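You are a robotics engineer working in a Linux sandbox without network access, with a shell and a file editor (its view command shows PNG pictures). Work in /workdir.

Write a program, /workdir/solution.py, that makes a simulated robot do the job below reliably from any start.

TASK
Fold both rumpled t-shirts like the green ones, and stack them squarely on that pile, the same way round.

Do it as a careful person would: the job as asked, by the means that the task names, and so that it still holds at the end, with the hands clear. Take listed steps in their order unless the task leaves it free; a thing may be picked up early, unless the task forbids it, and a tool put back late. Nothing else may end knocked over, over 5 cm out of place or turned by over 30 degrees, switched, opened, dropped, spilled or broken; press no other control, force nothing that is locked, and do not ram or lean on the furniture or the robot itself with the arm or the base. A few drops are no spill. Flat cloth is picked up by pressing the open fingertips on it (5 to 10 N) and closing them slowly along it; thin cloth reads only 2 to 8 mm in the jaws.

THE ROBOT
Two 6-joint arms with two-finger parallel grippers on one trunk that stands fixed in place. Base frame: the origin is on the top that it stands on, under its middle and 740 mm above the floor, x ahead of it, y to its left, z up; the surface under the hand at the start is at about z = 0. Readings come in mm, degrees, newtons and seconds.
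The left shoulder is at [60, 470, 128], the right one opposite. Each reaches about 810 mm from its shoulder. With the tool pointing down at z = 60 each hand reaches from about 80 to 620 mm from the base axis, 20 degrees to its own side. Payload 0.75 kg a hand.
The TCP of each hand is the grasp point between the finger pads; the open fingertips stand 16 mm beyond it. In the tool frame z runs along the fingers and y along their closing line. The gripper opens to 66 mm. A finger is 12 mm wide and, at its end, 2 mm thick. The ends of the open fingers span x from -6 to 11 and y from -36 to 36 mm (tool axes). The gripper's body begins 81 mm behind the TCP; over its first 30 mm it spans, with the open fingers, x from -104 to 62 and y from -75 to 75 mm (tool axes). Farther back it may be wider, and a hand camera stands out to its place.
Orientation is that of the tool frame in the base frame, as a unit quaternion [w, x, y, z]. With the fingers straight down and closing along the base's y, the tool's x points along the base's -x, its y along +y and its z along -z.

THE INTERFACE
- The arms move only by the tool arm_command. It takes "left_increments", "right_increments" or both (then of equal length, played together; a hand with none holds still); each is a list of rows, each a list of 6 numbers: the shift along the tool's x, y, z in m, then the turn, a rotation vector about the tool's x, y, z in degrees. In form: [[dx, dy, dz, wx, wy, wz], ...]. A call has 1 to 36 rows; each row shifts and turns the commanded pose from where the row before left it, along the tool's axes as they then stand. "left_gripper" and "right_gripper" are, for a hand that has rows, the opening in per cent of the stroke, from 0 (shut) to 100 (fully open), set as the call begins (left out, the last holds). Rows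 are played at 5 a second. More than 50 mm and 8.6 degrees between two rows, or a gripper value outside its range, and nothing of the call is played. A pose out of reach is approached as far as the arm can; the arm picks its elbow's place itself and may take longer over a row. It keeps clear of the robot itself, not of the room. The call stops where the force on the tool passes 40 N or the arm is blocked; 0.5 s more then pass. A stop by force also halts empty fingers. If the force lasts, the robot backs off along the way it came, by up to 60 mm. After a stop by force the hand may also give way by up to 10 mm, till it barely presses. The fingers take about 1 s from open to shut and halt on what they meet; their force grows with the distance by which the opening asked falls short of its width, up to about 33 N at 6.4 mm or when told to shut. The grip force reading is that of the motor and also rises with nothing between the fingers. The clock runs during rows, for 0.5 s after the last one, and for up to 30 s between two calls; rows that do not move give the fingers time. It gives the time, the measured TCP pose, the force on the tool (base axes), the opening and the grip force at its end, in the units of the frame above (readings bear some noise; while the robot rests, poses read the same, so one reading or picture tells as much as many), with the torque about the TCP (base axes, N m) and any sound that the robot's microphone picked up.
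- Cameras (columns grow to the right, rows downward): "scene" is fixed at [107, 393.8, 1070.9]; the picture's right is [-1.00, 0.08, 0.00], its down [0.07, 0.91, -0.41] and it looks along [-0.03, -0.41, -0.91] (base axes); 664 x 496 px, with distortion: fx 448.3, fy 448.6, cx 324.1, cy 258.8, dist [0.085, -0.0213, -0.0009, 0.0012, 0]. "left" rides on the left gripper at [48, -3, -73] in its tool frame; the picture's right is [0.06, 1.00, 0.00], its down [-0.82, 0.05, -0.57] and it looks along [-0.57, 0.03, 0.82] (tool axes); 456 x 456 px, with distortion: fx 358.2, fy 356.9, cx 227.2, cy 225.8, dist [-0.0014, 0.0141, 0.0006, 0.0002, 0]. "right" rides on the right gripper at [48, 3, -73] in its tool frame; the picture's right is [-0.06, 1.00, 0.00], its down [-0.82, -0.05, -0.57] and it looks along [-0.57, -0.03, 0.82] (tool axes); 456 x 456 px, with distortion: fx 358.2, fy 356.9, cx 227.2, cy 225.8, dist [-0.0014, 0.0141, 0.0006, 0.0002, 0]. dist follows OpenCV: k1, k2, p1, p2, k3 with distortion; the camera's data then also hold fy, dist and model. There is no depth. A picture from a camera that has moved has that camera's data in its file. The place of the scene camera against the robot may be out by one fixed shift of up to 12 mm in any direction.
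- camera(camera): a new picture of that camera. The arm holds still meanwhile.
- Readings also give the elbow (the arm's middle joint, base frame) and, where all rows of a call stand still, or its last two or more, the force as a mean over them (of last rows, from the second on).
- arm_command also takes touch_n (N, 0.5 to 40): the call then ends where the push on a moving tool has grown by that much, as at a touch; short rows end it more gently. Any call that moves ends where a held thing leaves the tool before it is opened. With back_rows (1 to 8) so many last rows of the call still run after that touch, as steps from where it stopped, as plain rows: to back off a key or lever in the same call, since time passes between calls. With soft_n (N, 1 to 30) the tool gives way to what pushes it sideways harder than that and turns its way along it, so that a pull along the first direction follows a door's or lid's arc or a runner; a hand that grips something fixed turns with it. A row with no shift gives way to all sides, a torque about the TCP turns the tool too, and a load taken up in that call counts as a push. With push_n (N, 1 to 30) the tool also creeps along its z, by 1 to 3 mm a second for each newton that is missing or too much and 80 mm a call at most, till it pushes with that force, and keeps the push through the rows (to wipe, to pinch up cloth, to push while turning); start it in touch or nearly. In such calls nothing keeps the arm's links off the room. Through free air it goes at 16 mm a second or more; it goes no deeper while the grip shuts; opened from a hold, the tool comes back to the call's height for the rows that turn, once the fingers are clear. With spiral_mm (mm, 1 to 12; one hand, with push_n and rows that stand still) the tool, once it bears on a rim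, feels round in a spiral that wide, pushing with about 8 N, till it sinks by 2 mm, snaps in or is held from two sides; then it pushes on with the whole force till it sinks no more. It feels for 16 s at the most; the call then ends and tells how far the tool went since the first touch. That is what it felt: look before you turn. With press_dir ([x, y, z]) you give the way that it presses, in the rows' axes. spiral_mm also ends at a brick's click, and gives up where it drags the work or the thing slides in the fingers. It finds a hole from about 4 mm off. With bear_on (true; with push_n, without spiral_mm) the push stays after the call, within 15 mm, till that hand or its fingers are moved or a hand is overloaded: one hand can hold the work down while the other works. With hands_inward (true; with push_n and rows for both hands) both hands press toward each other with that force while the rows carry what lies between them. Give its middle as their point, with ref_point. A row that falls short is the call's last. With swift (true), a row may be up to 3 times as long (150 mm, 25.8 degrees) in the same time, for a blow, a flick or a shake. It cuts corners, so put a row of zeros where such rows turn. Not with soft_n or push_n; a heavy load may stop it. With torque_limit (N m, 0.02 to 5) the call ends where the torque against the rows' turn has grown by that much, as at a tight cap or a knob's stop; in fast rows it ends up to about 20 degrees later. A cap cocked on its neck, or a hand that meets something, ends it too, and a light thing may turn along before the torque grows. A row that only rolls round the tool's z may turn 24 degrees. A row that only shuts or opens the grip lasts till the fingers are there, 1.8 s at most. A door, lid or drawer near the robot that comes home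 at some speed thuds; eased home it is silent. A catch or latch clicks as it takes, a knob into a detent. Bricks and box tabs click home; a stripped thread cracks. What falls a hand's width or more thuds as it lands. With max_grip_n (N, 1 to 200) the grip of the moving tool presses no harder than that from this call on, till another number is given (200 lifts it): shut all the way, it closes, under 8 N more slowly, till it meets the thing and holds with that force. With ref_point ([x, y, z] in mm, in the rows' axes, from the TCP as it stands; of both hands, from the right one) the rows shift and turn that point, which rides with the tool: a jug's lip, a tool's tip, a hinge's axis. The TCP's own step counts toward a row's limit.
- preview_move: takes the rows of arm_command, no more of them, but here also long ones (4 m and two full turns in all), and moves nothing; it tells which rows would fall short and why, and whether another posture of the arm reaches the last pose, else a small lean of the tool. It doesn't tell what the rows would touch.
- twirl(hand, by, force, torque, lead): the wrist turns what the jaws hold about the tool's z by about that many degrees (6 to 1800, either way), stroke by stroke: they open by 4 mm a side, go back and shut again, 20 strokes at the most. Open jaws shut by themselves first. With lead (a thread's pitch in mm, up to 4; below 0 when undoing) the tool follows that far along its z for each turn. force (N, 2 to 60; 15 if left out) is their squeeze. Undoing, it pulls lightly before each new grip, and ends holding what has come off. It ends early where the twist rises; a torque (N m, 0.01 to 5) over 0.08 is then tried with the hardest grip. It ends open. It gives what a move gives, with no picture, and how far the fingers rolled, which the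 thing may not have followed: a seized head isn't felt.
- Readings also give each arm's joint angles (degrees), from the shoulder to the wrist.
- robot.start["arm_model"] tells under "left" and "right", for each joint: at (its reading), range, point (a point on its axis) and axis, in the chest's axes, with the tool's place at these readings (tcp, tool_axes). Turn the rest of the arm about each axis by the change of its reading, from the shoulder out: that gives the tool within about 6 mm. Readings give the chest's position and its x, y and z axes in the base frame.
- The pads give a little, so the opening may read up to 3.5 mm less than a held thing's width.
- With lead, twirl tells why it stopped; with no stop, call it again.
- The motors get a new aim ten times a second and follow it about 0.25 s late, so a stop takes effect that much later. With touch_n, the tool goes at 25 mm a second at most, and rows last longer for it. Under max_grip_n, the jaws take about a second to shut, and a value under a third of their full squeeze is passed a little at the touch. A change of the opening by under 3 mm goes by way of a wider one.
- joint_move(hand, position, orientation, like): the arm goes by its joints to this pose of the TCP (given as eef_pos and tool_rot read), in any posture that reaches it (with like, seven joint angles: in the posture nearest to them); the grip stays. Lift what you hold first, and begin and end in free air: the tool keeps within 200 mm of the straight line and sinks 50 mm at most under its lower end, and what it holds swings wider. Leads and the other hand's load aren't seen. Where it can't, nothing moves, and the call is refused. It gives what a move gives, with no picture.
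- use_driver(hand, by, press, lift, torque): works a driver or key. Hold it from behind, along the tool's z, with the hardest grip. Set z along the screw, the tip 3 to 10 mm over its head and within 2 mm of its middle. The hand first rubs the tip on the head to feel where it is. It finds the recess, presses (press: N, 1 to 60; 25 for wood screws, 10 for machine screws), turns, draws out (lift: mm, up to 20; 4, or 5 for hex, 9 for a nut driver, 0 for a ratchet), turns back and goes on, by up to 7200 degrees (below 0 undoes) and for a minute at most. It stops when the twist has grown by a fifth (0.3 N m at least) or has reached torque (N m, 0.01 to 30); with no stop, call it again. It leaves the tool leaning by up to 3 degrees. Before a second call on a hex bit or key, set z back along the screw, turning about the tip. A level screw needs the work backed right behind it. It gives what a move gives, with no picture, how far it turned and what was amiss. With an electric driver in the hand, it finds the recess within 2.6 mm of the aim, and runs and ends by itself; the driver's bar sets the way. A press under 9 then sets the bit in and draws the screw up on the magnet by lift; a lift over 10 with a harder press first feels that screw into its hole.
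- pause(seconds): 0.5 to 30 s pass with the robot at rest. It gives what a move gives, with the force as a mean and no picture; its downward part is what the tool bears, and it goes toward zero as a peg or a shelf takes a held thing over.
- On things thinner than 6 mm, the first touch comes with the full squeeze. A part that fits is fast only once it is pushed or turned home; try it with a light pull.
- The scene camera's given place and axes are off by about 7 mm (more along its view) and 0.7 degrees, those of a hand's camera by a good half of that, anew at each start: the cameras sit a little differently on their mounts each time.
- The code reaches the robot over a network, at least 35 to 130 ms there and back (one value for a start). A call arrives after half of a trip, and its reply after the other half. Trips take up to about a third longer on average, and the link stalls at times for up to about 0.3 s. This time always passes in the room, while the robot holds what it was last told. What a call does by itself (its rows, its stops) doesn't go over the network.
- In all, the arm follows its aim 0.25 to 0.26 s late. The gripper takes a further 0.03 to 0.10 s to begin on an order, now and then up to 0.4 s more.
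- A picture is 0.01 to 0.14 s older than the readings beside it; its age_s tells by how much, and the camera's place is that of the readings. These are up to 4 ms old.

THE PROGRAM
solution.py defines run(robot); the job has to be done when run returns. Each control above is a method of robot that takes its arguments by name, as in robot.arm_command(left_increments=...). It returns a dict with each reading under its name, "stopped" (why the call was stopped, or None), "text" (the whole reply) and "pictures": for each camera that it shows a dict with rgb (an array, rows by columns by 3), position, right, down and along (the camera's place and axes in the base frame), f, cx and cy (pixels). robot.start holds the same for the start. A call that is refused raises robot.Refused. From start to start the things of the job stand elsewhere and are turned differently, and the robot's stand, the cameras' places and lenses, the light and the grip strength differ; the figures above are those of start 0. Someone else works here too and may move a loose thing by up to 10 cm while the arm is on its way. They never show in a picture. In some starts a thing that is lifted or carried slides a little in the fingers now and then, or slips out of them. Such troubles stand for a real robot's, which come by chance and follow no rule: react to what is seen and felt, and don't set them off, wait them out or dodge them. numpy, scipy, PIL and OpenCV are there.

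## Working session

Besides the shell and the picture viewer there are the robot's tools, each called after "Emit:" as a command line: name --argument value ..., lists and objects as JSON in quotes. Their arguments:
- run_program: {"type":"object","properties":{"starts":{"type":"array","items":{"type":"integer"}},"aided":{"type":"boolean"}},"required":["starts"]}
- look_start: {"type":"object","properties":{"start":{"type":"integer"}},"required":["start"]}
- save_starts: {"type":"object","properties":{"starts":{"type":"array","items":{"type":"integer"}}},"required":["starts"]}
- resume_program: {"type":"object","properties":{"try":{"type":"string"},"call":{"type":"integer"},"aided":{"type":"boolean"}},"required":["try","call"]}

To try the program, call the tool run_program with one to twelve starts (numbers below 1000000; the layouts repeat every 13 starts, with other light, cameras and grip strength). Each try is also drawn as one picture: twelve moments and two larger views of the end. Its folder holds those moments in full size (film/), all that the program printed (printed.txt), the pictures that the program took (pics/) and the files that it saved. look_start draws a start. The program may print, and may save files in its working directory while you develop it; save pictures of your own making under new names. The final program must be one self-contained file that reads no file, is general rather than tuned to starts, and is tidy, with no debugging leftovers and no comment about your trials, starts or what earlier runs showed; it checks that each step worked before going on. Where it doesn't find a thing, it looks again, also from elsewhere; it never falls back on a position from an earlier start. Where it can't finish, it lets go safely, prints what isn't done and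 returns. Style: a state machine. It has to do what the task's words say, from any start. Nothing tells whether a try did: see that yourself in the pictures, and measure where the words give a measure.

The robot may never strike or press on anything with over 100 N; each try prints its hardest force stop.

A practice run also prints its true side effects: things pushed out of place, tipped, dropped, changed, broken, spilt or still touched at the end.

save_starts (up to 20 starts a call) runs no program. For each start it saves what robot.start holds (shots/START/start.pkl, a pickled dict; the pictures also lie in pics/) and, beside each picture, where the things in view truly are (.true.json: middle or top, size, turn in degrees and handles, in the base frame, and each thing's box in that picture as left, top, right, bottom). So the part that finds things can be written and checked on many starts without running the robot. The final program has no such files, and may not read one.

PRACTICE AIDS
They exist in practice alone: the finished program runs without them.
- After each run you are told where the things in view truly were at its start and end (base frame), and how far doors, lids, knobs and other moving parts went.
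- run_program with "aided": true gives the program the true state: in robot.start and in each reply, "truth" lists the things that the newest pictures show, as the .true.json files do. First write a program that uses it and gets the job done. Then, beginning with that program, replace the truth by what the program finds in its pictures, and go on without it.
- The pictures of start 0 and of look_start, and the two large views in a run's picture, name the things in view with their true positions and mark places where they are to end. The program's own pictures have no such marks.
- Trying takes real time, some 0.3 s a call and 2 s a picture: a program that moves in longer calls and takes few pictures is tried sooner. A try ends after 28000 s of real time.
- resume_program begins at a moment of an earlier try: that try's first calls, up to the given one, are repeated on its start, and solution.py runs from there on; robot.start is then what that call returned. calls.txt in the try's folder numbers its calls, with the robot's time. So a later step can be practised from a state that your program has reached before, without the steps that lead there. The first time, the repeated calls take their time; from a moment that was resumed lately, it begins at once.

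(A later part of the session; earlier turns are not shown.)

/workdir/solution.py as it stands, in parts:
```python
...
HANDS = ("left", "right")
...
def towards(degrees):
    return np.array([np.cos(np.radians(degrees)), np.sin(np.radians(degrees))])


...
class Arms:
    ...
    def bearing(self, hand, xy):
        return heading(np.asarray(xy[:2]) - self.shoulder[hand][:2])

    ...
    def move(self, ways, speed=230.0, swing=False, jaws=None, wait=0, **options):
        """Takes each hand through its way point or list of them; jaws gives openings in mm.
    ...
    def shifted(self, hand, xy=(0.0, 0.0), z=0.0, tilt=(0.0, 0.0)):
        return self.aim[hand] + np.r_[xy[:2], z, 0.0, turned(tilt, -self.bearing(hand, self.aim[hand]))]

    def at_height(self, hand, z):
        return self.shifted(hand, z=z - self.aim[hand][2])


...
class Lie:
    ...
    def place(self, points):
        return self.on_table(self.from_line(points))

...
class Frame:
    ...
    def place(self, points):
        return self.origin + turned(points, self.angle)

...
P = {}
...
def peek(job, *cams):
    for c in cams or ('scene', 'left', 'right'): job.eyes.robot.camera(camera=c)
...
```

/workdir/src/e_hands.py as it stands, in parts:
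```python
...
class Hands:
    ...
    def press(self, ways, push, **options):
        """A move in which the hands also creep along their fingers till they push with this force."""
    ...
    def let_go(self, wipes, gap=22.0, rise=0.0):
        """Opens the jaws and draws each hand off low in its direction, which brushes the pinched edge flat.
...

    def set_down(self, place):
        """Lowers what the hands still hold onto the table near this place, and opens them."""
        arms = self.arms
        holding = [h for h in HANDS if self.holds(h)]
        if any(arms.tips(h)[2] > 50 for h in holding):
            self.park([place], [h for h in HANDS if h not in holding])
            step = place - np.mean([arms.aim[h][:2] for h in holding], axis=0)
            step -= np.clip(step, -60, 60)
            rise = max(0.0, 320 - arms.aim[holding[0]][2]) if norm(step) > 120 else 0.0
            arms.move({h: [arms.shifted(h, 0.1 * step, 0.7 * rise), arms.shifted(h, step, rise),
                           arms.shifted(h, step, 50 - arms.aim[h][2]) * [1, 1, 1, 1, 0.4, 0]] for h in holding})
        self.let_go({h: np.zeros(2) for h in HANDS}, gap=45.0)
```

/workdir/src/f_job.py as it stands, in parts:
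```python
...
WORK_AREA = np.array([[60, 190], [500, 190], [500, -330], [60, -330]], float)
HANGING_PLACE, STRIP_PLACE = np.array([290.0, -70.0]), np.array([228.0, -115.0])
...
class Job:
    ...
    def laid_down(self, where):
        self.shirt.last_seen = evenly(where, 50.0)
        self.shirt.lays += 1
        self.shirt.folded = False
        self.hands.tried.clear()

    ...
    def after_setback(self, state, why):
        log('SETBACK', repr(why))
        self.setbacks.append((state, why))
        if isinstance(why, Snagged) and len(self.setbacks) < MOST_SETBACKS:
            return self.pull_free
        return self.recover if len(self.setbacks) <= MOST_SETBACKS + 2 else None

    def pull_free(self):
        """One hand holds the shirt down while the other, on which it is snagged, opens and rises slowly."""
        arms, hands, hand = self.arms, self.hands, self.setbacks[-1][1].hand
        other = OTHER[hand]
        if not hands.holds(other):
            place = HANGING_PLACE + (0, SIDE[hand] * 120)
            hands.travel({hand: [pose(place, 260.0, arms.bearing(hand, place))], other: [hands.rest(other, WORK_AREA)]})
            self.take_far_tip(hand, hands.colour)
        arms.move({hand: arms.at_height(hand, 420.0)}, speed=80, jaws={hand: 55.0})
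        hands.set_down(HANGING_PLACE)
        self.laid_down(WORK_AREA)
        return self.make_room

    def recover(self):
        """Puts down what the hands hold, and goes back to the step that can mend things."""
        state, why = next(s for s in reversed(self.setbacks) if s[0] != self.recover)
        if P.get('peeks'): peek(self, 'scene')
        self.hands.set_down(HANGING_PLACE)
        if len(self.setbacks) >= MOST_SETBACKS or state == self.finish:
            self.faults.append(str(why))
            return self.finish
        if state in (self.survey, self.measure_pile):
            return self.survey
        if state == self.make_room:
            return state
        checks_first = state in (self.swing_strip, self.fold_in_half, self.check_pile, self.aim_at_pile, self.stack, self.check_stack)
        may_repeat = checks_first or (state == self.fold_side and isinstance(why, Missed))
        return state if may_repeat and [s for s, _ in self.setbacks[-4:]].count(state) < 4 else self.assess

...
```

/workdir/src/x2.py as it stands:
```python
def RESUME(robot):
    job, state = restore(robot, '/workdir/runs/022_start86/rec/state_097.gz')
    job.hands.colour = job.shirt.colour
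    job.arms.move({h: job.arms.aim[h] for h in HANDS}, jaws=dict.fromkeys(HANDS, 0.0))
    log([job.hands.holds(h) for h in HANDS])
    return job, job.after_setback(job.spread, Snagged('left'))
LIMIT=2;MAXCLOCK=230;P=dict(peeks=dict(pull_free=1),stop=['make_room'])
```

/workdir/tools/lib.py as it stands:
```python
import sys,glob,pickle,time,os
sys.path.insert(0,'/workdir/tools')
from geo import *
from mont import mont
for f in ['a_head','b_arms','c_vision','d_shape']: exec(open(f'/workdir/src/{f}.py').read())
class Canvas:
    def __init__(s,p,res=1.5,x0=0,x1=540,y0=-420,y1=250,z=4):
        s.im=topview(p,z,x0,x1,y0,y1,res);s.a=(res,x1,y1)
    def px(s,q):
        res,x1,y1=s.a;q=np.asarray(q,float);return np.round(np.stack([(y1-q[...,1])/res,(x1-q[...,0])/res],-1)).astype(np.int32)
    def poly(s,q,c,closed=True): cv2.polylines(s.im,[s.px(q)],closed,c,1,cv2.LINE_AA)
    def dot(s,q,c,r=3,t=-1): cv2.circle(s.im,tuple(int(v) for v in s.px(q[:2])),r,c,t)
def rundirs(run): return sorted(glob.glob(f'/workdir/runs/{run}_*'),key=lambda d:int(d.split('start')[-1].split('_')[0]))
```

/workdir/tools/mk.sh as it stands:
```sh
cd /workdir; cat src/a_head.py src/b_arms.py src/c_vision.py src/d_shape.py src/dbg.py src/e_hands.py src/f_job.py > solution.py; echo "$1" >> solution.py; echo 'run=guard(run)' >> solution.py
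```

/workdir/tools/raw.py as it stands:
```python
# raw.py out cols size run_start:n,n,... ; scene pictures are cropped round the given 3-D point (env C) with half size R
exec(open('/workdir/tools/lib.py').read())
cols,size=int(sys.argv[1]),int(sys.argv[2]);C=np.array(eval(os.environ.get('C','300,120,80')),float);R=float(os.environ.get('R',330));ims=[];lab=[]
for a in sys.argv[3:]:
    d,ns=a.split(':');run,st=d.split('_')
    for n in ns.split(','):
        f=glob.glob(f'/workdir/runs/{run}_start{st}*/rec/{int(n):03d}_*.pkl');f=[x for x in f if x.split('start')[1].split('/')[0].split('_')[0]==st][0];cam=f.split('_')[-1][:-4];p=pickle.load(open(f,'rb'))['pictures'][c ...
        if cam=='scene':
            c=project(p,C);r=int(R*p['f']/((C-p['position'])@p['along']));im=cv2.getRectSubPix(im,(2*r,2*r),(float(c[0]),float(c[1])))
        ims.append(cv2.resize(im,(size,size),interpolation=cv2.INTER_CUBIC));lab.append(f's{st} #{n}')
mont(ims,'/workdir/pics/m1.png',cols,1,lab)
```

```bash
cd /workdir; grep -n "#7[5-9] \|#8[0-9] \|#9[0-9] \|#10[0-3] " runs/022_start86/log.txt | cut -c1-210; grep -n "STATE\|pinch\|contact" runs/022_start86/log.txt | sed -n 1,60p | cut -c1-200
```

```text
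141:[  866]    #75 t=128.2 l n=1 p=[117.1, 84.3, 19.0] F=[0.7, -1.7, 0.1] o=22.3 ff=0.0 left_gripper=33 right_gripper=33 
142:[  866]    #75 t=128.2 r n=1 p=[117.4, -199.9, 21.6] F=[-0.1, -0.1, 1.4] o=22.0 ff=0.0 left_gripper=33 right_gripper=33 
143:[  871]    #76 t=129.0 l n=1 p=[109.9, 90.2, 18.6] F=[0.7, -3.7, -1.7] o=22.3 ff=0.0  
144:[  871]    #76 t=129.0 r n=1 p=[113.5, -214.5, 24.6] F=[0.8, 2.7, -2.7] o=22.1 ff=0.0  
146:[  876]    #77 t=129.8 l n=1 p=[101.1, 99.4, 21.4] F=[1.1, -2.7, -1.4] o=22.3 ff=0.1  
147:[  876]    #77 t=129.8 r n=1 p=[102.1, -216.8, 22.4] F=[-0.5, 3.3, -1.2] o=22.0 ff=0.0  
149:[  881]    #78 t=130.8 l n=2 p=[97.5, 103.6, 92.7] F=[0.8, -0.5, -2.6] o=22.3 ff=0.1  
150:[  881]    #78 t=130.8 r n=2 p=[99.1, -219.6, 93.0] F=[0.3, 1.6, -1.1] o=22.0 ff=0.0  
152:[  885]    #79 t=134.2 l n=13 p=[382.0, 475.3, 207.9] F=[0.2, 0.4, -1.5] o=22.3 ff=0.1 swift=True 
153:[  885]    #79 t=134.2 r n=13 p=[383.4, -471.4, 210.4] F=[-3.0, -0.1, -1.9] o=22.0 ff=0.0 swift=True 
156:[  887]    #80 pic scene
162:[  891]    #81 t=138.4 l n=12 p=[411.5, 94.1, 51.3] F=[0.0, 0.5, 1.5] o=34.4 ff=0.1 swift=True left_gripper=52 right_gripper=52 
163:[  891]    #81 t=138.4 r n=12 p=[430.1, -165.8, 47.5] F=[1.4, 1.0, 1.8] o=34.0 ff=0.1 swift=True left_gripper=52 right_gripper=52 
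164:[  892]    #82 pic scene
165:[  893]    #83 pic left
167:[  894]    #84 pic right
169:[  897]    #85 t=140.0 l n=2 p=[406.9, 89.0, 27.0] F=[0.1, -1.0, 0.1] o=34.4 ff=0.0  
170:[  897]    #85 t=140.0 r n=2 p=[426.5, -166.8, 27.2] F=[0.0, 0.9, 0.9] o=34.0 ff=0.0  
171:[  908]    #86 t=141.6 l n=5 p=[405.0, 86.7, 16.2] F=[-1.2, 2.6, 10.8] o=33.8 ff=0.0 push_n=6 
172:[  908]    #86 t=141.6 r n=5 p=[427.8, -165.4, 18.9] F=[0.4, -1.1, 12.8] o=34.4 ff=0.9 push_n=6 
175:[  919]    #87 t=143.0 l n=4 p=[405.2, 84.0, 16.1] F=[1.8, -0.5, 11.4] o=2.3 ff=32.8 left_gripper=0 right_gripper=0 
176:[  919]    #87 t=143.0 r n=4 p=[427.0, -162.2, 18.5] F=[1.3, 0.9, 12.7] o=2.5 ff=32.8 left_gripper=0 right_gripper=0 
179:[  966]    #88 t=148.1 l n=21 p=[355.8, -147.0, 358.2] F=[-1.3, 3.0, -0.6] o=2.2 ff=33.1  
180:[  966]    #88 t=148.1 r n=21 p=[132.9, -139.8, 375.0] F=[0.9, 2.2, 2.2] o=2.3 ff=33.4  
181:[  981]    #89 t=149.9 l n=6 p=[333.2, -231.2, 341.8] F=[-3.3, 7.8, -2.2] o=2.2 ff=32.6  
182:[  981]    #89 t=149.9 r n=6 p=[96.3, -219.9, 366.8] F=[1.7, 2.8, 2.3] o=2.3 ff=32.7  
184:[  994]    #90 t=151.5 l n=5 p=[342.1, -168.2, 246.2] F=[2.0, -7.5, 1.2] o=2.2 ff=32.2  
185:[  994]    #90 t=151.5 r n=5 p=[98.7, -160.2, 269.4] F=[0.5, 1.2, 0.6] o=2.3 ff=32.8  
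187:[ 1015]    #91 t=153.8 l n=8 p=[372.2, 57.9, 158.0] F=[2.9, -4.7, 0.5] o=2.2 ff=32.6  
188:[ 1015]    #91 t=153.8 r n=8 p=[123.2, 63.2, 142.0] F=[0.0, -4.3, -0.6] o=2.3 ff=32.6  
190:[ 1026]    #92 t=154.9 l n=3 p=[374.9, 91.6, 85.3] F=[1.3, -0.7, 1.5] o=2.2 ff=32.7  
191:[ 1026]    #92 t=154.9 r n=3 p=[129.8, 107.0, 71.6] F=[-1.1, -4.3, -0.4] o=2.3 ff=33.3  
193:[ 1035]    #93 t=155.9 l n=2 p=[377.1, 105.2, 26.8] F=[0.3, 0.0, 1.1] o=2.2 ff=32.8  
194:[ 1035]    #93 t=155.9 r n=2 p=[131.2, 122.0, 28.2] F=[-0.4, -4.4, 1.0] o=2.3 ff=33.0  
196:[ 1048]    #94 t=157.4 l n=1 p=[376.8, 105.5, 25.8] F=[-0.3, -0.2, 1.4] o=22.1 ff=0.1 left_gripper=33 right_gripper=33 
197:[ 1048]    #94 t=157.4 r n=1 p=[131.3, 122.5, 28.1] F=[0.9, -0.1, 0.5] o=22.3 ff=0.1 left_gripper=33 right_gripper=33 
198:[ 1055]    #95 t=158.2 l n=1 p=[376.2, 121.3, 18.0] F=[3.3, -3.4, 2.4] o=22.3 ff=0.5  
199:[ 1055]    #95 t=158.2 r n=1 p=[133.0, 139.2, 27.6] F=[-0.3, -5.3, 1.1] o=22.3 ff=0.3  
201:[ 1062]    #96 t=159.0 l n=1 p=[385.2, 139.1, 20.6] F=[4.1, -3.9, -1.5] o=22.1 ff=0.0  
202:[ 1062]    #96 t=159.0 r n=1 p=[134.7, 153.8, 28.3] F=[-0.1, -6.5, 1.4] o=22.3 ff=0.0  
204:[ 1071]    #97 t=159.9 l n=2 p=[383.3, 145.5, 91.3] F=[-0.1, 0.3, -3.8] o=22.1 ff=0.0  
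205:[ 1071]    #97 t=159.9 r n=2 p=[133.2, 160.3, 82.5] F=[0.3, 0.6, -1.9] o=22.3 ff=0.0  
207:[ 1116]    #98 t=164.1 l n=17 p=[383.6, 469.3, 208.5] F=[2.7, -0.9, 1.5] o=22.1 ff=0.0 swift=True 
208:[ 1116]    #98 t=164.1 r n=17 p=[386.5, -470.6, 205.3] F=[2.9, 0.4, 0.9] o=22.3 ff=0.1 swift=True 
211:[ 1118]    #99 pic scene
213:[ 1135]    #100 t=165.8 l n=4 p=[349.0, 335.1, 209.1] F=[2.6, -1.7, -0.8] o=22.1 ff=0.1 swift=True 
214:[ 1135]    #100 t=165.8 r n=4 p=[358.8, -580.4, 270.4] F=[-0.7, 0.3, -2.2] o=22.3 ff=0.1 swift=True 
217:[ 1137]    #101 pic scene
221:[ 1175]    #102 t=169.1 l n=9 p=[399.4, 502.4, 73.5] F=[-0.6, -0.7, 1.7] o=44.3 ff=0.0 swift=True left_gripper=67 
222:[ 1176]    #103 pic scene
1:[    0] STATE survey
7:[    3] STATE measure_pile
21:[   22] STATE next_shirt
22:[   22] STATE make_room
27:[   26] pinch {'right': [285.0, -392.0, 22.0, 19.0, 0.0, 0.0]} 383.92
35:[   69] contact right miss [-0.4, -0.1] z 18.29 F 3.9
37:[   88] pinched right miss [27.0, -0.3] 15.5 7.0
41:[  156] STATE make_room
46:[  161] STATE assess
51:[  164] STATE unfurl
52:[  165] pinch {'left': [186.0, 182.0, 22.0, -30.0, 0.0, 0.0]} 160.21
60:[  183] contact left miss [-1.5, 1.5] z -0.01 F 13.9
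62:[  223] pinched left miss [-9.5, -14.4] 0.19 3.4
67:[  290] pinch {'right': [277.0, -104.0, 22.0, 101.0, 0.0, 0.0]} 202.65
74:[  349] contact right miss [-1.5, -1.5] z 3.89 F 11.4
76:[  379] pinched right miss [-20.2, -13.7] 2.68 3.1
84:[  473] pinch {'left': [216.0, 78.0, 22.0, -78.0, 0.0, 0.0]} 127.56
91:[  535] contact left miss [-0.4, 1.0] z 0.1 F 11.2
93:[  590] pinched left miss [28.6, 10.4] 0.67 5.6
106:[  680] STATE assess
114:[  685] STATE open_out
116:[  686] pinch {'left': [191.0, 171.0, 22.0, -90.0, 0.0, 0.0], 'right': [352.0, -24.0, 22.0, 3.0, 0.0, 0.0]} 94.0
128:[  720] contact left miss [0.0, -0.0] z 0.1 F 6.1
129:[  720] contact right miss [-1.9, -0.9] z 3.18 F 9.2
132:[  742] pinched left miss [10.1, -0.1] -0.71 2.7
133:[  742] pinched right miss [-1.5, -20.8] 3.17 2.2
151:[  881] STATE assess
159:[  887] STATE spread
161:[  888] pinch {'left': [403.0, 95.0, 22.0, -84.0, -2.0, -2.0], 'right': [426.0, -167.0, 22.0, 96.0, -2.0, 2.0]} 31.32
173:[  908] contact left miss [-0.7, 0.5] z -0.67 F 10.8
174:[  908] contact right miss [-1.3, -0.8] z 2.02 F 12.8
177:[  919] pinched left miss [-18.0, 1.7] 0.1 2.3
178:[  919] pinched right miss [-17.6, -5.8] 2.49 2.5
206:[ 1071] STATE assess
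219:[ 1137] STATE unfurl
220:[ 1138] pinch {'left': [395.0, 503.0, 22.0, 34.0, 0.0, 0.0]} 409.8
224:[ 1177] STATE recover
230:[ 1205] STATE assess
249:[ 1281] STATE unfurl
250:[ 1282] pinch {'left': [387.0, 527.0, 22.0, 38.0, 0.0, 0.0]} 409.8
254:[ 1329] STATE recover
260:[ 1356] STATE assess
273:[ 1408] STATE unfurl
274:[ 1409] pinch {'left': [341.0, 255.0, 22.0, -101.0, 0.0, 0.0]} 318.85
278:[ 1434] STATE recover
284:[ 1457] STATE assess
291:[ 1467] STATE unfurl
294:[ 1469] pinch {'left': [358.0, 262.0, 57.0, -35.0, 0.0, 0.0]} 344.19
301:[ 1515] contact left miss [-1.5, -1.2] z 48.48 F 8.5
303:[ 1542] pinched left miss [18.0, -1.9] 44.89 4.3
309:[ 1665] pinch {'right': [244.0, 107.0, 22.0, 93.0, 19.0, 7.0]} 154.61
316:[ 1726] contact right miss [-1.2, -1.3] z 6.01 F 4.9
318:[ 1742] pinched right miss [-11.6, -18.5] 5.4 2.2
326:[ 1824] pinch {'left': [249.0, -16.0, 22.0, -64.0, 0.0, 0.0]} 155.73
333:[ 1869] contact left miss [-0.8, 0.4] z 2.67 F 9.3
335:[ 1882] pinched left miss [21.1, 11.3] 2.27 4.7
343:[ 1984] pinch {'right': [292.0, -90.0, 22.0, 125.0, 0.0, 0.0]} 196.44
350:[ 2041] contact right miss [-2.5, -1.2] z 6.1 F 9.8
352:[ 2054] pinched right miss [-15.5, -19.3] 4.59 6.1
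365:[ 2159] STATE assess
```

```bash
cd /workdir; python3 - <<'E'
import cv2,numpy as np,glob
fs=['runs/023_start86/pics/%s.png'%n for n in ('121_left','125_left','129_left','133_left','136_left','145_left','120_right','124_right')]
ims=[cv2.imread(f) for f in fs]
ims=[np.clip(255*(i/255.)**0.6,0,255).astype(np.uint8) for i in ims]
cv2.imwrite('pics/m1.png',np.vstack([np.hstack(ims[:4]),np.hstack(ims[4:])]))
E
sed -n 207,345p runs/022_start86/log.txt | grep -v "resync\|traced\|match\|look" | cut -c1-190
```

```text
[ 1116]    #98 t=164.1 l n=17 p=[383.6, 469.3, 208.5] F=[2.7, -0.9, 1.5] o=22.1 ff=0.0 swift=True 
[ 1116]    #98 t=164.1 r n=17 p=[386.5, -470.6, 205.3] F=[2.9, 0.4, 0.9] o=22.3 ff=0.1 swift=True 
[ 1118]    #99 pic scene
[ 1135]    #100 t=165.8 l n=4 p=[349.0, 335.1, 209.1] F=[2.6, -1.7, -0.8] o=22.1 ff=0.1 swift=True 
[ 1135]    #100 t=165.8 r n=4 p=[358.8, -580.4, 270.4] F=[-0.7, 0.3, -2.2] o=22.3 ff=0.1 swift=True 
[ 1137]    #101 pic scene
[ 1137] STATE unfurl
[ 1138] pinch {'left': [395.0, 503.0, 22.0, 34.0, 0.0, 0.0]} 409.8
[ 1175]    #102 t=169.1 l n=9 p=[399.4, 502.4, 73.5] F=[-0.6, -0.7, 1.7] o=44.3 ff=0.0 swift=True left_gripper=67 
[ 1176]    #103 pic scene
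[ 1177] SETBACK Missed('the shirt has been moved')
[ 1177] STATE recover
[ 1181]    #104 pic scene
[ 1193]    #105 t=170.7 l n=1 p=[399.0, 502.3, 72.9] F=[0.9, 0.1, 1.3] o=44.3 ff=0.0 left_gripper=68 right_gripper=68 
[ 1193]    #105 t=170.7 r n=1 p=[361.1, -580.1, 274.1] F=[-2.0, 0.6, -1.0] o=45.4 ff=0.0 left_gripper=68 right_gripper=68 
[ 1205]    #106 t=171.7 l n=2 p=[396.7, 501.7, 136.3] F=[0.2, 0.1, -2.6] o=44.3 ff=0.1  
[ 1205]    #106 t=171.7 r n=2 p=[361.5, -580.2, 347.1] F=[-2.8, 0.9, -3.4] o=45.4 ff=0.0  
[ 1205] STATE assess
[ 1221]    #107 t=173.4 l n=5 p=[381.8, 469.8, 207.4] F=[-0.4, -0.1, -2.2] o=44.3 ff=0.1 swift=True 
[ 1221]    #107 t=173.4 r n=5 p=[383.8, -469.8, 211.6] F=[3.5, 0.0, 1.4] o=45.4 ff=0.0 swift=True 
[ 1223]    #108 pic scene
[ 1256]    #109 t=175.9 l n=8 p=[169.6, 168.8, 208.2] F=[1.7, -2.8, 0.5] o=44.3 ff=0.4 swift=True 
[ 1256]    #109 t=175.9 r n=8 p=[361.2, -579.5, 270.9] F=[-1.8, 0.9, -2.3] o=45.4 ff=0.1 swift=True 
[ 1258]    #110 pic scene
[ 1279]    #111 t=178.0 l n=6 p=[348.3, 334.7, 208.7] F=[-2.0, 1.4, -1.7] o=44.3 ff=0.1 swift=True 
[ 1279]    #111 t=178.0 r n=6 p=[351.8, -335.7, 215.2] F=[0.4, 1.2, 1.1] o=45.4 ff=0.0 swift=True 
[ 1281]    #112 pic scene
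[ 1281] STATE unfurl
[ 1282] pinch {'left': [387.0, 527.0, 22.0, 38.0, 0.0, 0.0]} 409.8
[ 1326]    #113 t=181.6 l n=10 p=[395.8, 513.1, 72.9] F=[-0.9, -9.7, 7.3] o=44.3 ff=0.1 swift=True left_gripper=67 
[ 1328]    #114 pic scene
[ 1329] SETBACK Missed('the shirt has been moved')
[ 1329] STATE recover
[ 1333]    #115 pic scene
[ 1343]    #116 t=182.7 l n=1 p=[395.8, 513.1, 72.4] F=[-0.6, -6.8, 5.2] o=44.3 ff=0.0 left_gripper=68 right_gripper=68 
[ 1343]    #116 t=182.7 r n=1 p=[352.6, -333.5, 211.3] F=[0.6, -0.9, 1.6] o=45.4 ff=0.0 left_gripper=68 right_gripper=68 
[ 1356]    #117 t=183.7 l n=2 p=[388.4, 511.7, 129.9] F=[0.4, -7.4, -6.9] o=44.3 ff=0.1  
[ 1356]    #117 t=183.7 r n=2 p=[351.8, -333.7, 280.0] F=[-2.2, -1.4, -2.3] o=45.4 ff=0.1  
[ 1356] STATE assess
[ 1376]    #118 t=185.6 l n=6 p=[384.0, 468.8, 205.1] F=[0.0, 0.0, -2.6] o=44.3 ff=0.2 swift=True 
[ 1376]    #118 t=185.6 r n=6 p=[384.0, -469.1, 204.8] F=[2.7, 0.1, 1.4] o=45.4 ff=0.0 swift=True 
[ 1378]    #119 pic scene
[ 1407]    #120 t=188.2 l n=8 p=[167.7, 168.5, 209.3] F=[1.0, -2.9, 0.5] o=44.3 ff=0.1 swift=True 
[ 1407]    #120 t=188.2 r n=8 p=[361.1, -578.9, 270.0] F=[-1.8, 0.6, -1.3] o=45.4 ff=0.0 swift=True 
[ 1408]    #121 pic scene
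[ 1408] STATE unfurl
[ 1409] pinch {'left': [341.0, 255.0, 22.0, -101.0, 0.0, 0.0]} 318.85
[ 1432]    #122 t=190.9 l n=7 p=[342.3, 251.5, 70.2] F=[0.3, 0.5, 2.1] o=44.3 ff=0.0 swift=True left_gripper=67 
[ 1434]    #123 pic scene
[ 1434] SETBACK Missed('the shirt has been moved')
[ 1434] STATE recover
[ 1439]    #124 pic scene
[ 1448]    #125 t=192.1 l n=1 p=[342.4, 251.7, 68.9] F=[1.2, -0.4, 1.8] o=44.3 ff=0.0 left_gripper=68 right_gripper=68 
[ 1448]    #125 t=192.1 r n=1 p=[361.9, -579.8, 272.3] F=[-2.5, 1.2, -3.2] o=45.4 ff=0.1 left_gripper=68 right_gripper=68 
[ 1457]    #126 t=193.1 l n=2 p=[339.3, 253.2, 132.7] F=[0.4, -0.4, -2.3] o=44.3 ff=0.1  
[ 1457]    #126 t=193.1 r n=2 p=[361.9, -580.3, 347.6] F=[-2.7, 1.2, -2.6] o=45.4 ff=0.0  
[ 1457] STATE assess
[ 1466]    #127 t=196.0 l n=11 p=[381.6, 469.1, 201.2] F=[1.0, -1.2, -0.6] o=44.3 ff=0.1 swift=True 
[ 1466]    #127 t=196.0 r n=11 p=[385.1, -472.2, 212.4] F=[3.0, 0.8, 1.6] o=45.4 ff=0.0 swift=True 
[ 1467]    #128 pic scene
[ 1467] STATE unfurl
[ 1469]    #129 pic scene
[ 1469] pinch {'left': [358.0, 262.0, 57.0, -35.0, 0.0, 0.0]} 344.19
[ 1472]    #130 t=198.6 l n=7 p=[364.7, 260.8, 134.6] F=[0.5, 0.1, 1.1] o=40.1 ff=0.1 swift=True left_gripper=61 
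[ 1474]    #131 pic scene
[ 1475]    #132 pic left
[ 1482]    #133 t=200.5 l n=4 p=[365.5, 267.5, 80.9] F=[-0.5, -0.8, 1.8] o=40.1 ff=0.1  
[ 1515]    #134 t=202.8 l n=9 p=[365.0, 268.0, 64.5] F=[0.2, 1.3, 8.5] o=40.1 ff=0.1 push_n=7 
[ 1515] contact left miss [-1.5, -1.2] z 48.48 F 8.5
[ 1542]    #135 t=204.8 l n=4 p=[365.6, 268.7, 60.9] F=[0.0, 1.5, 6.1] o=4.3 ff=32.7 left_gripper=0 
[ 1542] pinched left miss [18.0, -1.9] 44.89 4.3
[ 1577]    #136 t=207.3 l n=9 p=[352.7, 268.2, 418.8] F=[-0.1, -0.2, -0.9] o=4.1 ff=32.8  
[ 1611]    #137 t=210.2 l n=11 p=[290.1, -147.9, 485.1] F=[-2.0, 4.5, -3.6] o=4.0 ff=32.8 swift=True 
[ 1611]    #137 t=210.2 r n=11 p=[382.0, -470.3, 209.5] F=[3.2, -0.2, 1.7] o=45.4 ff=0.1 swift=True 
[ 1663]    #138 t=214.2 l n=17 p=[152.0, 217.9, 126.4] F=[0.8, -1.1, 0.6] o=4.0 ff=33.1  
[ 1665]    #139 pic scene
[ 1665] pinch {'right': [244.0, 107.0, 22.0, 93.0, 19.0, 7.0]} 154.61
[ 1695]    #140 t=217.7 r n=13 p=[247.0, 101.0, 39.4] F=[0.3, 0.4, 1.6] o=44.3 ff=0.1 swift=True right_gripper=67 
[ 1697]    #141 pic scene
[ 1699]    #142 pic right
[ 1710]    #143 t=219.1 r n=2 p=[239.7, 97.5, 21.5] F=[1.9, 5.0, 5.8] o=44.3 ff=0.1  
[ 1726]    #144 t=220.7 r n=5 p=[239.5, 98.7, 21.7] F=[1.0, 0.5, 4.9] o=44.3 ff=0.1 push_n=6 
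[ 1726] contact right miss [-1.2, -1.3] z 6.01 F 4.9
[ 1742]    #145 t=222.1 r n=4 p=[235.2, 99.6, 21.1] F=[-0.4, -2.9, 1.6] o=2.2 ff=32.9 right_gripper=0 
[ 1742] pinched right miss [-11.6, -18.5] 5.4 2.2
[ 1742] span 179.33
[ 1756]    #146 t=223.5 l n=1 p=[150.4, 219.4, 125.4] F=[-0.3, 0.6, -0.7] o=55.3 ff=0.0 left_gripper=83 
[ 1766]    #147 t=224.5 l n=2 p=[148.4, 219.7, 194.5] F=[-0.9, 0.4, -1.2] o=55.3 ff=0.0  
[ 1796]    #148 t=228.0 l n=14 p=[380.5, 470.9, 210.6] F=[-2.5, -0.2, -1.2] o=55.3 ff=0.0 swift=True 
[ 1796]    #148 t=228.0 r n=14 p=[188.1, 94.8, 485.8] F=[-0.2, -0.6, -1.8] o=2.2 ff=33.1 swift=True 
[ 1821]    #149 t=231.6 r n=15 p=[335.5, -284.9, 142.8] F=[0.1, -0.5, 1.2] o=2.2 ff=32.5  
[ 1824]    #150 pic scene
[ 1824] pinch {'left': [249.0, -16.0, 22.0, -64.0, 0.0, 0.0]} 155.73
[ 1844]    #151 t=234.9 l n=11 p=[257.9, -16.2, 41.0] F=[0.1, 0.0, 2.8] o=44.3 ff=0.0 swift=True left_gripper=67 
[ 1846]    #152 pic scene
[ 1848]    #153 pic left
[ 1856]    #154 t=236.3 l n=2 p=[249.2, -18.5, 28.3] F=[0.9, -1.3, 1.8] o=44.3 ff=0.1  
[ 1869]    #155 t=237.9 l n=5 p=[248.6, -18.2, 18.7] F=[-2.1, 4.5, 9.3] o=44.3 ff=0.1 push_n=6 
[ 1869] contact left miss [-0.8, 0.4] z 2.67 F 9.3
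[ 1882]    #156 t=239.3 l n=4 p=[246.5, -19.5, 18.3] F=[-1.4, 1.4, 9.6] o=4.7 ff=11.1 left_gripper=0 
[ 1882] pinched left miss [21.1, 11.3] 2.27 4.7
[ 1882] span 309.24
[ 1897]    #157 t=240.7 r n=1 p=[334.6, -286.0, 141.3] F=[-0.1, 0.6, 0.6] o=54.7 ff=0.0 right_gripper=83 
[ 1905]    #158 t=241.7 r n=2 p=[334.1, -286.5, 207.0] F=[0.6, 0.3, -2.1] o=54.7 ff=0.1  
[ 1946]    #159 t=245.4 l n=15 p=[289.3, -147.0, 491.7] F=[-0.9, 1.2, -0.3] o=4.3 ff=10.2 swift=True 
[ 1946]    #159 t=245.4 r n=15 p=[382.0, -472.9, 218.6] F=[2.1, -0.3, 0.8] o=54.7 ff=0.1 swift=True 
[ 1981]    #160 t=249.4 l n=17 p=[150.6, 217.0, 128.9] F=[1.6, -3.0, 0.8] o=4.3 ff=10.1  
[ 1984]    #161 pic scene
[ 1984] pinch {'right': [292.0, -90.0, 22.0, 125.0, 0.0, 0.0]} 196.44
[ 2015]    #162 t=253.4 r n=14 p=[290.5, -92.7, 53.0] F=[0.4, 0.7, 2.7] o=43.7 ff=0.1 swift=True right_gripper=67 
[ 2017]    #163 pic scene
```

View /workdir/pics/m1.png

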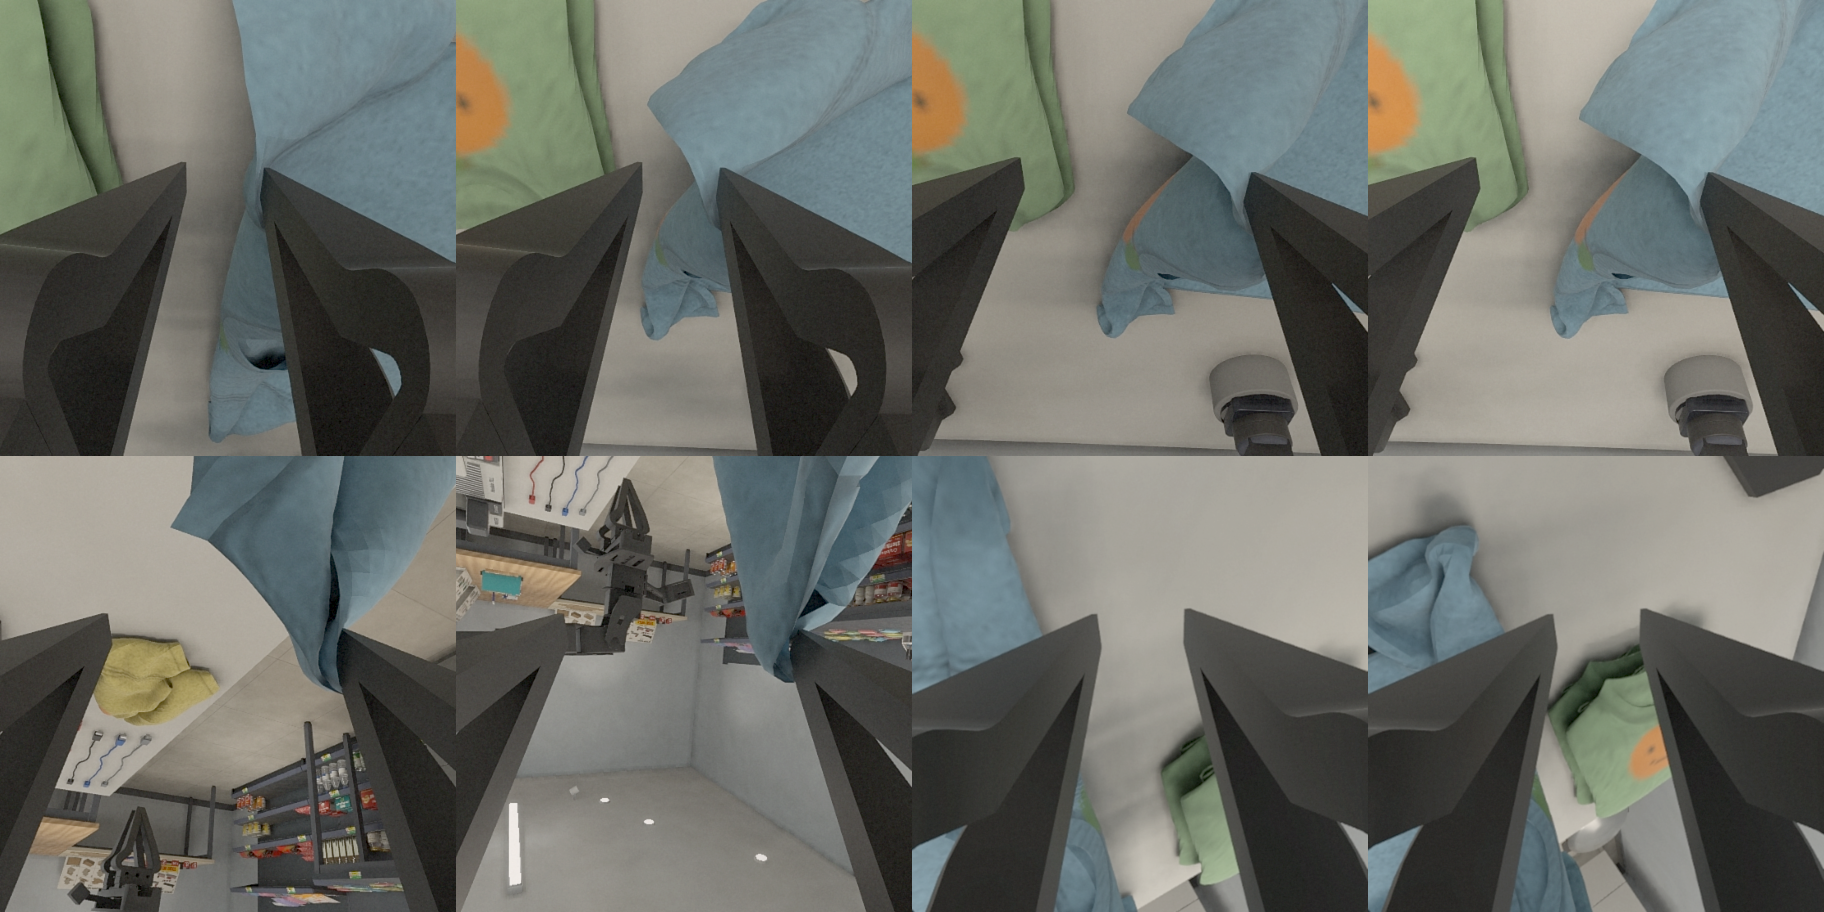

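```bash
cd /workdir; for d in runs/022_start85 runs/0*_start51 runs/0*_start70 runs/0*_start79; do echo == $d; grep -n "STATE\|SETBACK" $d/log.txt | sed 's/\[ *[0-9]*\] //; s/STATE //' | tr '\n' ' ' | cut -c1-1500; echo; done
echo; echo weak grips; grep -h "gripper=0" runs/022_start*/log.txt | grep -o "o=[0-9.]* ff=[0-9.]*" | awk -F'[= ]' '{b=int($2); n[b]++; if($4<20) w[b]++} END{for(i=0;i<14;i++) if(n[i]) print i,n[i],w[i]+0}'
```

```text
== runs/022_start85
1:survey 7:measure_pile 23:next_shirt 24:make_room 43:make_room 62:make_room 67:assess 70:unfurl 124:assess 132:open_out 170:assess 178:spread 225:assess 233:fold_side 281:fold_side 334:swing_strip 362:fold_in_half 415:check_pile 419:aim_at_pile 426:stack 501:check_stack 509:assess 526:unfurl 594:assess 602:open_out 639:assess 647:open_out 684:assess 692:open_out 730:assess 738:spread 786:assess 794:fold_side 842:fold_side 851:SETBACK Setback('the first side did not stay folded') 852:recover 858:assess 866:open_out 906:assess 914:open_out 916:unfurl 920:SETBACK Missed('the shirt has been moved') 921:recover 927:assess 935:open_out 937:unfurl 1008:assess 1016:open_out 1053:assess 1061:open_out 1099:assess 1107:spread 1154:assess 1162:fold_side 1210:fold_side 1263:swing_strip 1289:fold_in_half 1343:check_pile 1347:aim_at_pile 1354:finish 

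== runs/019_start51
1:survey 7:measure_pile 23:next_shirt 24:make_room 29:assess 32:unfurl 87:assess 103:unfurl 107:SETBACK Missed('the shirt has been moved') 108:recover 114:assess 131:open_out 133:unfurl 187:assess 195:open_out 232:assess 240:open_out 277:assess 285:spread 332:assess 340:fold_side 387:fold_side 439:swing_strip 467:fold_in_half 521:aim_at_pile 531:stack 598:check_stack 604:next_shirt 605:make_room 606:assess 614:unfurl 669:assess 677:open_out 714:assess 722:open_out 759:assess 767:spread 814:assess 822:fold_side 869:fold_side 921:swing_strip 949:fold_in_half 1003:aim_at_pile 1013:stack 1080:check_stack 1086:next_shirt 1087:finish 

== runs/020_start70
1:survey 7:measure_pile 23:next_shirt 24:make_room 42:make_room 47:assess 50:unfurl 105:assess 113:open_out 150:assess 158:open_out 195:assess 202:unfurl 206:SETBACK Missed('the shirt has been moved') 207:recover 213:assess 220:unfurl 251:SETBACK Blocked('stopped in row 17 (right hand): the force on the tool passed its limit at 40 N (the readings are from after the stop); the commanded pose is now the measured one') 252:recover 259:SETBACK Blocked('stopped in row 3 (right hand): the force on the tool passed its limit at 40 N (the readings are from after the stop); the commanded pose is now the measured one') 260:recover 270:assess 278:unfurl 380:assess 389:open_out 437:assess 446:spread 507:assess 516:open_out 548:SETBACK Missed('a hand caught no cloth') 549:recover 557:assess 566:open_out 616:assess 625:spread 686:assess 695:fold_side 755:fold_side 821:swing_strip 855:fold_in_half 924:aim_at_pile 937:stack 1026:check_stack 1034:next_shirt 1035:make_room 1036:assess 1042:unfurl 1119:assess 1128:open_out 1176:assess 1185:open_out 1235:assess 1244:open_out 1292:assess 1301:spread 1362:assess 1371:open_out 1421:assess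 1430:spread 1491:assess 1500:fold_side 1560:fold_side 1626:swing_strip 1658:fold_in_half 1703:SETBACK Missed('a hand caught no cloth') 1704:recover 1712:fold_in_half 1757:SETBACK Missed('a hand caught no cloth') 1758:recover 1766:fold_in_half 1811:SETBACK Missed('a hand caught no cloth') 1812:recover 1820:fold_in_half 1865:SETBACK Missed('a hand caught no cloth') 1

== runs/021_start79
1:survey 7:measure_pile 23:next_shirt 24:make_room 43:make_room 48:assess 51:unfurl 107:assess 115:open_out 117:unfurl 150:SETBACK Blocked('stopped in row 9 (left hand): the force on the tool passed its limit at 40 N (the readings are from after the stop); the commanded pose is now the measured one') 151:recover 161:assess 169:unfurl 190:SETBACK Setback("the shirt's far tip is not to be seen") 191:recover 201:assess 209:unfurl 214:SETBACK Missed('the shirt has been moved') 215:recover 223:assess 232:open_out 234:unfurl 313:assess 322:open_out 373:assess 382:open_out 430:assess 439:open_out 487:assess 496:spread 559:assess 568:fold_side 628:fold_side 694:swing_strip 730:fold_in_half 807:finish 


weak grips
0 7 3
1 13 0
2 188 8
3 151 38
4 74 52
5 49 27
6 30 15
7 11 6
8 1 0
9 1 0
10 3 1
```

```bash
cd /workdir; C=300,280,60 R=330 python3 tools/raw.py 4 380 022_86:115,119,121,123,124,128,131,132
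```

```text
(no output)
```

View /workdir/pics/m1.png

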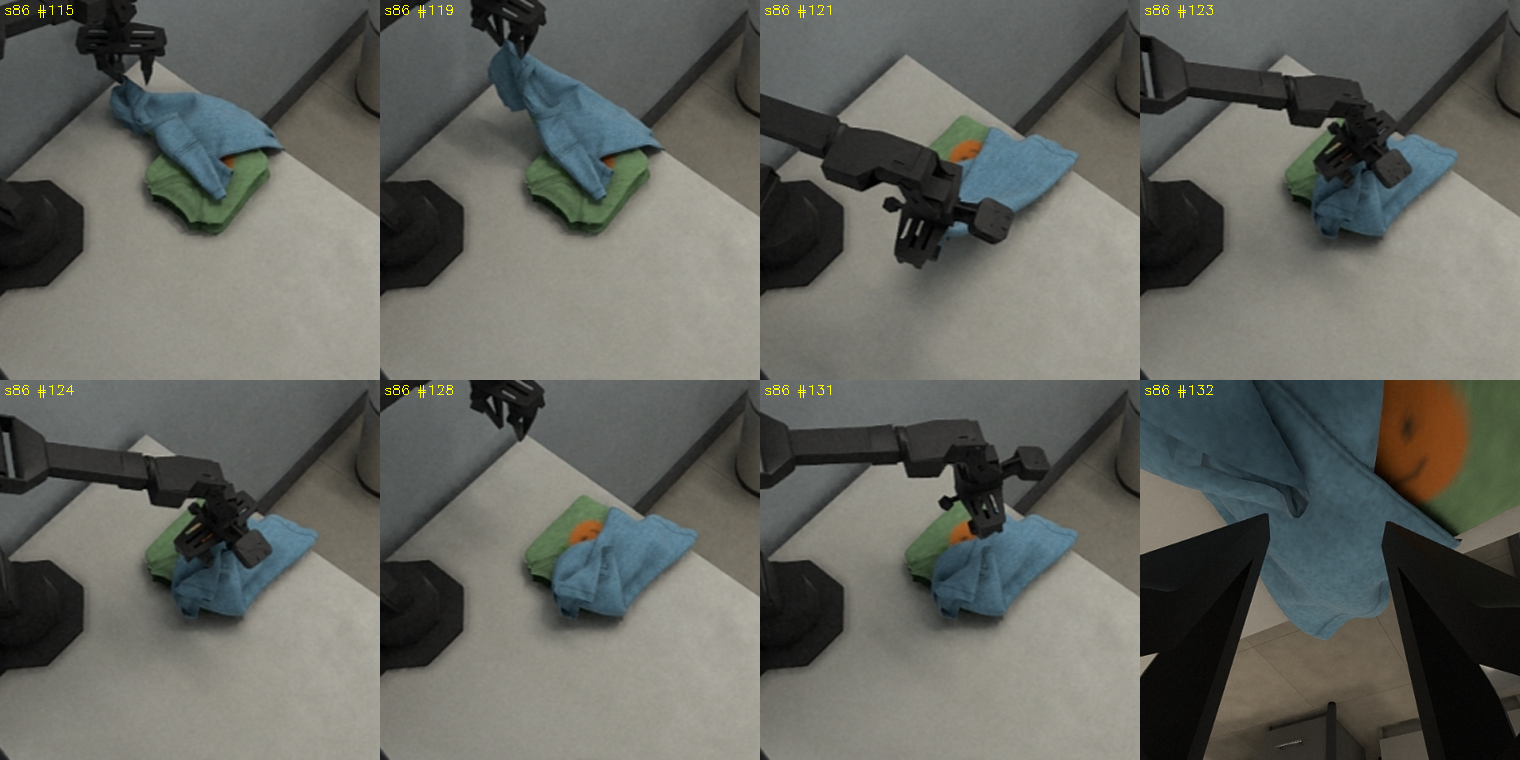

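```bash
cd /workdir; cat tools/ed.py; python3 - <<'E'
import re
f=open('src/f_job.py').read()
a=f.index('    def pull_free(self):'); b=f.index('    def recover(self):')
f=f[:a]+'''    def work_free(self):
        """Frees a snagged shirt. A pull only holds it faster, so it is set down and stirred while it is slack."""
        self.hands.lower(HANGING_PLACE)
        self.hands.stir(self.setbacks[-1][1].hand, (-1) ** len(self.setbacks))
        self.hands.let_go({h: np.zeros(2) for h in HANDS}, gap=45.0)
        self.laid_down(WORK_AREA)
        return self.make_room

'''+f[b:]
f=f.replace('self.pull_free','self.work_free')
f=f.replace('''        self.hands.set_down(HANGING_PLACE)
''','''        self.hands.lower(HANGING_PLACE)
        self.hands.let_go({h: np.zeros(2) for h in HANDS}, gap=45.0)
''')
open('src/f_job.py','w').write(f)
f=open('src/e_hands.py').read()
f=f.replace('''    def set_down(self, place):
        """Lowers what the hands still hold onto the table near this place, and opens them."""''','''    def lower(self, place):
        """Lowers what the hands still hold onto the table near this place."""''')
f=f.replace('''        self.let_go({h: np.zeros(2) for h in HANDS}, gap=45.0)''','''
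    def stir(self, hand, sense):
        """Opens both hands, sets this one down in the cloth, and leads it round a circle in this sense."""
        arms = self.arms
        arms.move({**arms.aim, hand: arms.at_height(hand, 35.0)}, jaws=dict.fromkeys(HANDS, 45.0))
        self.press({hand: arms.aim[hand]}, 4.0, wait=8)
        if P.get('peek'): peek(self, hand)
        middle = arms.shifted(hand, z=8)
        turn = arms.bearing(hand, middle) + 60 * sense - middle[3]
        arms.move({hand: [middle + np.r_[45 * towards(sense * 450 * share), 0, turn * share, 0, 0] for share in np.linspace(0.2, 1, 5)]})
        if P.get('peek'): peek(self, hand)''')
open('src/e_hands.py','w').write(f)
E
sed -i 's/pull_free/work_free/; s/MAXCLOCK=230/MAXCLOCK=190/' src/x2.py; sh tools/mk.sh "$(cat src/x2.py)"; python3 -m py_compile solution.py; tail -25 src/e_hands.py
```

```text
def sub(path, a, b):
    path='/workdir/src/'+path; s=open(path).read(); assert s.count(a)==1,(path,a,s.count(a)); open(path,'w').write(s.replace(a,b))
def between(path, a, b, new):
    path='/workdir/src/'+path; s=open(path).read(); i=s.index(a); j=s.index(b,i) if b else len(s); open(path,'w').write(s[:i]+new+s[j:])
            if self.holds(hand):
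                raise Snagged(hand)

    def lower(self, place):
        """Lowers what the hands still hold onto the table near this place."""
        arms = self.arms
        holding = [h for h in HANDS if self.holds(h)]
        if any(arms.tips(h)[2] > 50 for h in holding):
            self.park([place], [h for h in HANDS if h not in holding])
            step = place - np.mean([arms.aim[h][:2] for h in holding], axis=0)
            step -= np.clip(step, -60, 60)
            rise = max(0.0, 320 - arms.aim[holding[0]][2]) if norm(step) > 120 else 0.0
            arms.move({h: [arms.shifted(h, 0.1 * step, 0.7 * rise), arms.shifted(h, step, rise),
                           arms.shifted(h, step, 50 - arms.aim[h][2]) * [1, 1, 1, 1, 0.4, 0]] for h in holding})

    def stir(self, hand, sense):
        """Opens both hands, sets this one down in the cloth, and leads it round a circle in this sense."""
        arms = self.arms
        arms.move({**arms.aim, hand: arms.at_height(hand, 35.0)}, jaws=dict.fromkeys(HANDS, 45.0))
        self.press({hand: arms.aim[hand]}, 4.0, wait=8)
        if P.get('peek'): peek(self, hand)
        middle = arms.shifted(hand, z=8)
        turn = arms.bearing(hand, middle) + 60 * sense - middle[3]
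        arms.move({hand: [middle + np.r_[45 * towards(sense * 450 * share), 0, turn * share, 0, 0] for share in np.linspace(0.2, 1, 5)]})
        if P.get('peek'): peek(self, hand)
```

Emit:
resume_program --try "022_start86" --call 97

```text
start 86: the program ran to its end; ended at 196 s after 23 calls; force stops 0; side effects: tee blue is still touched; picture: runs/025_start86/film.png
truly, at the start (base frame, mm): yellow t-shirt middle [277.0, -397.0, 22.0], its own corners (two of the hem, then the upper outer ends) [[314.0, -388.0, 6.0], [328.0, -405.0, 2.0], [274.0, -341.0, 3.0], [330.0, -466.0, 1.0]], the middle of its top edge [231.0, -400.0, 4.0], 25% lying open; blue t-shirt middle [83.0, 235.0, 22.0], its own corners (two of the hem, then the upper outer ends) [[169.0, 243.0, 2.0], [88.0, 319.0, 1.0], [29.0, 305.0, 1.0], [185.0, 170.0, 1.0]], the middle of its top edge [22.0, 237.0, 2.0], 26% lying open; folded green t-shirt middle [350.0, 294.0, 30.0], turned 91.0 degrees; folded green t-shirt middle [344.0, 289.0, 10.0], turned 89.0 degrees; red plug middle [292.0, -698.0, 7.0], turned 0.0 degrees; grey plug middle [433.0, -705.0, 6.0], turned 0.0 degrees; black plug middle [339.0, -740.0, 6.0], turned 0.0 degrees; blue plug middle [386.0, -730.0, 7.0], turned 0.0 degrees
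truly, at the end (base frame, mm): yellow t-shirt middle [358.0, -463.0, 21.0], its own corners (two of the hem, then the upper outer ends) [[385.0, -447.0, 11.0], [396.0, -464.0, 2.0], [354.0, -390.0, 3.0], [398.0, -516.0, 1.0]], the middle of its top edge [294.0, -456.0, 4.0], 26% lying open; blue t-shirt middle [465.0, 492.0, 17.0], its own corners (two of the hem, then the upper outer ends) [[531.0, 337.0, -64.0], [513.0, 571.0, -189.0], [532.0, 583.0, -85.0], [324.0, 485.0, 127.0]], the middle of its top edge [419.0, 529.0, 117.0], 24% lying open; folded green t-shirt middle [348.0, 295.0, 30.0], turned 92.0 degrees; folded green t-shirt middle [342.0, 289.0, 10.0], turned 89.0 degrees; grey plug middle [433.0, -705.0, 6.0], turned 0.0 degrees; red plug middle [292.0, -698.0, 7.0], turned 0.0 degrees; blue plug middle [386.0, -730.0, 7.0], turned 0.0 degrees; black plug middle [339.0, -740.0, 6.0], turned 0.0 degrees
Not done: only 0 of the 2 shirts folded and stacked.
```

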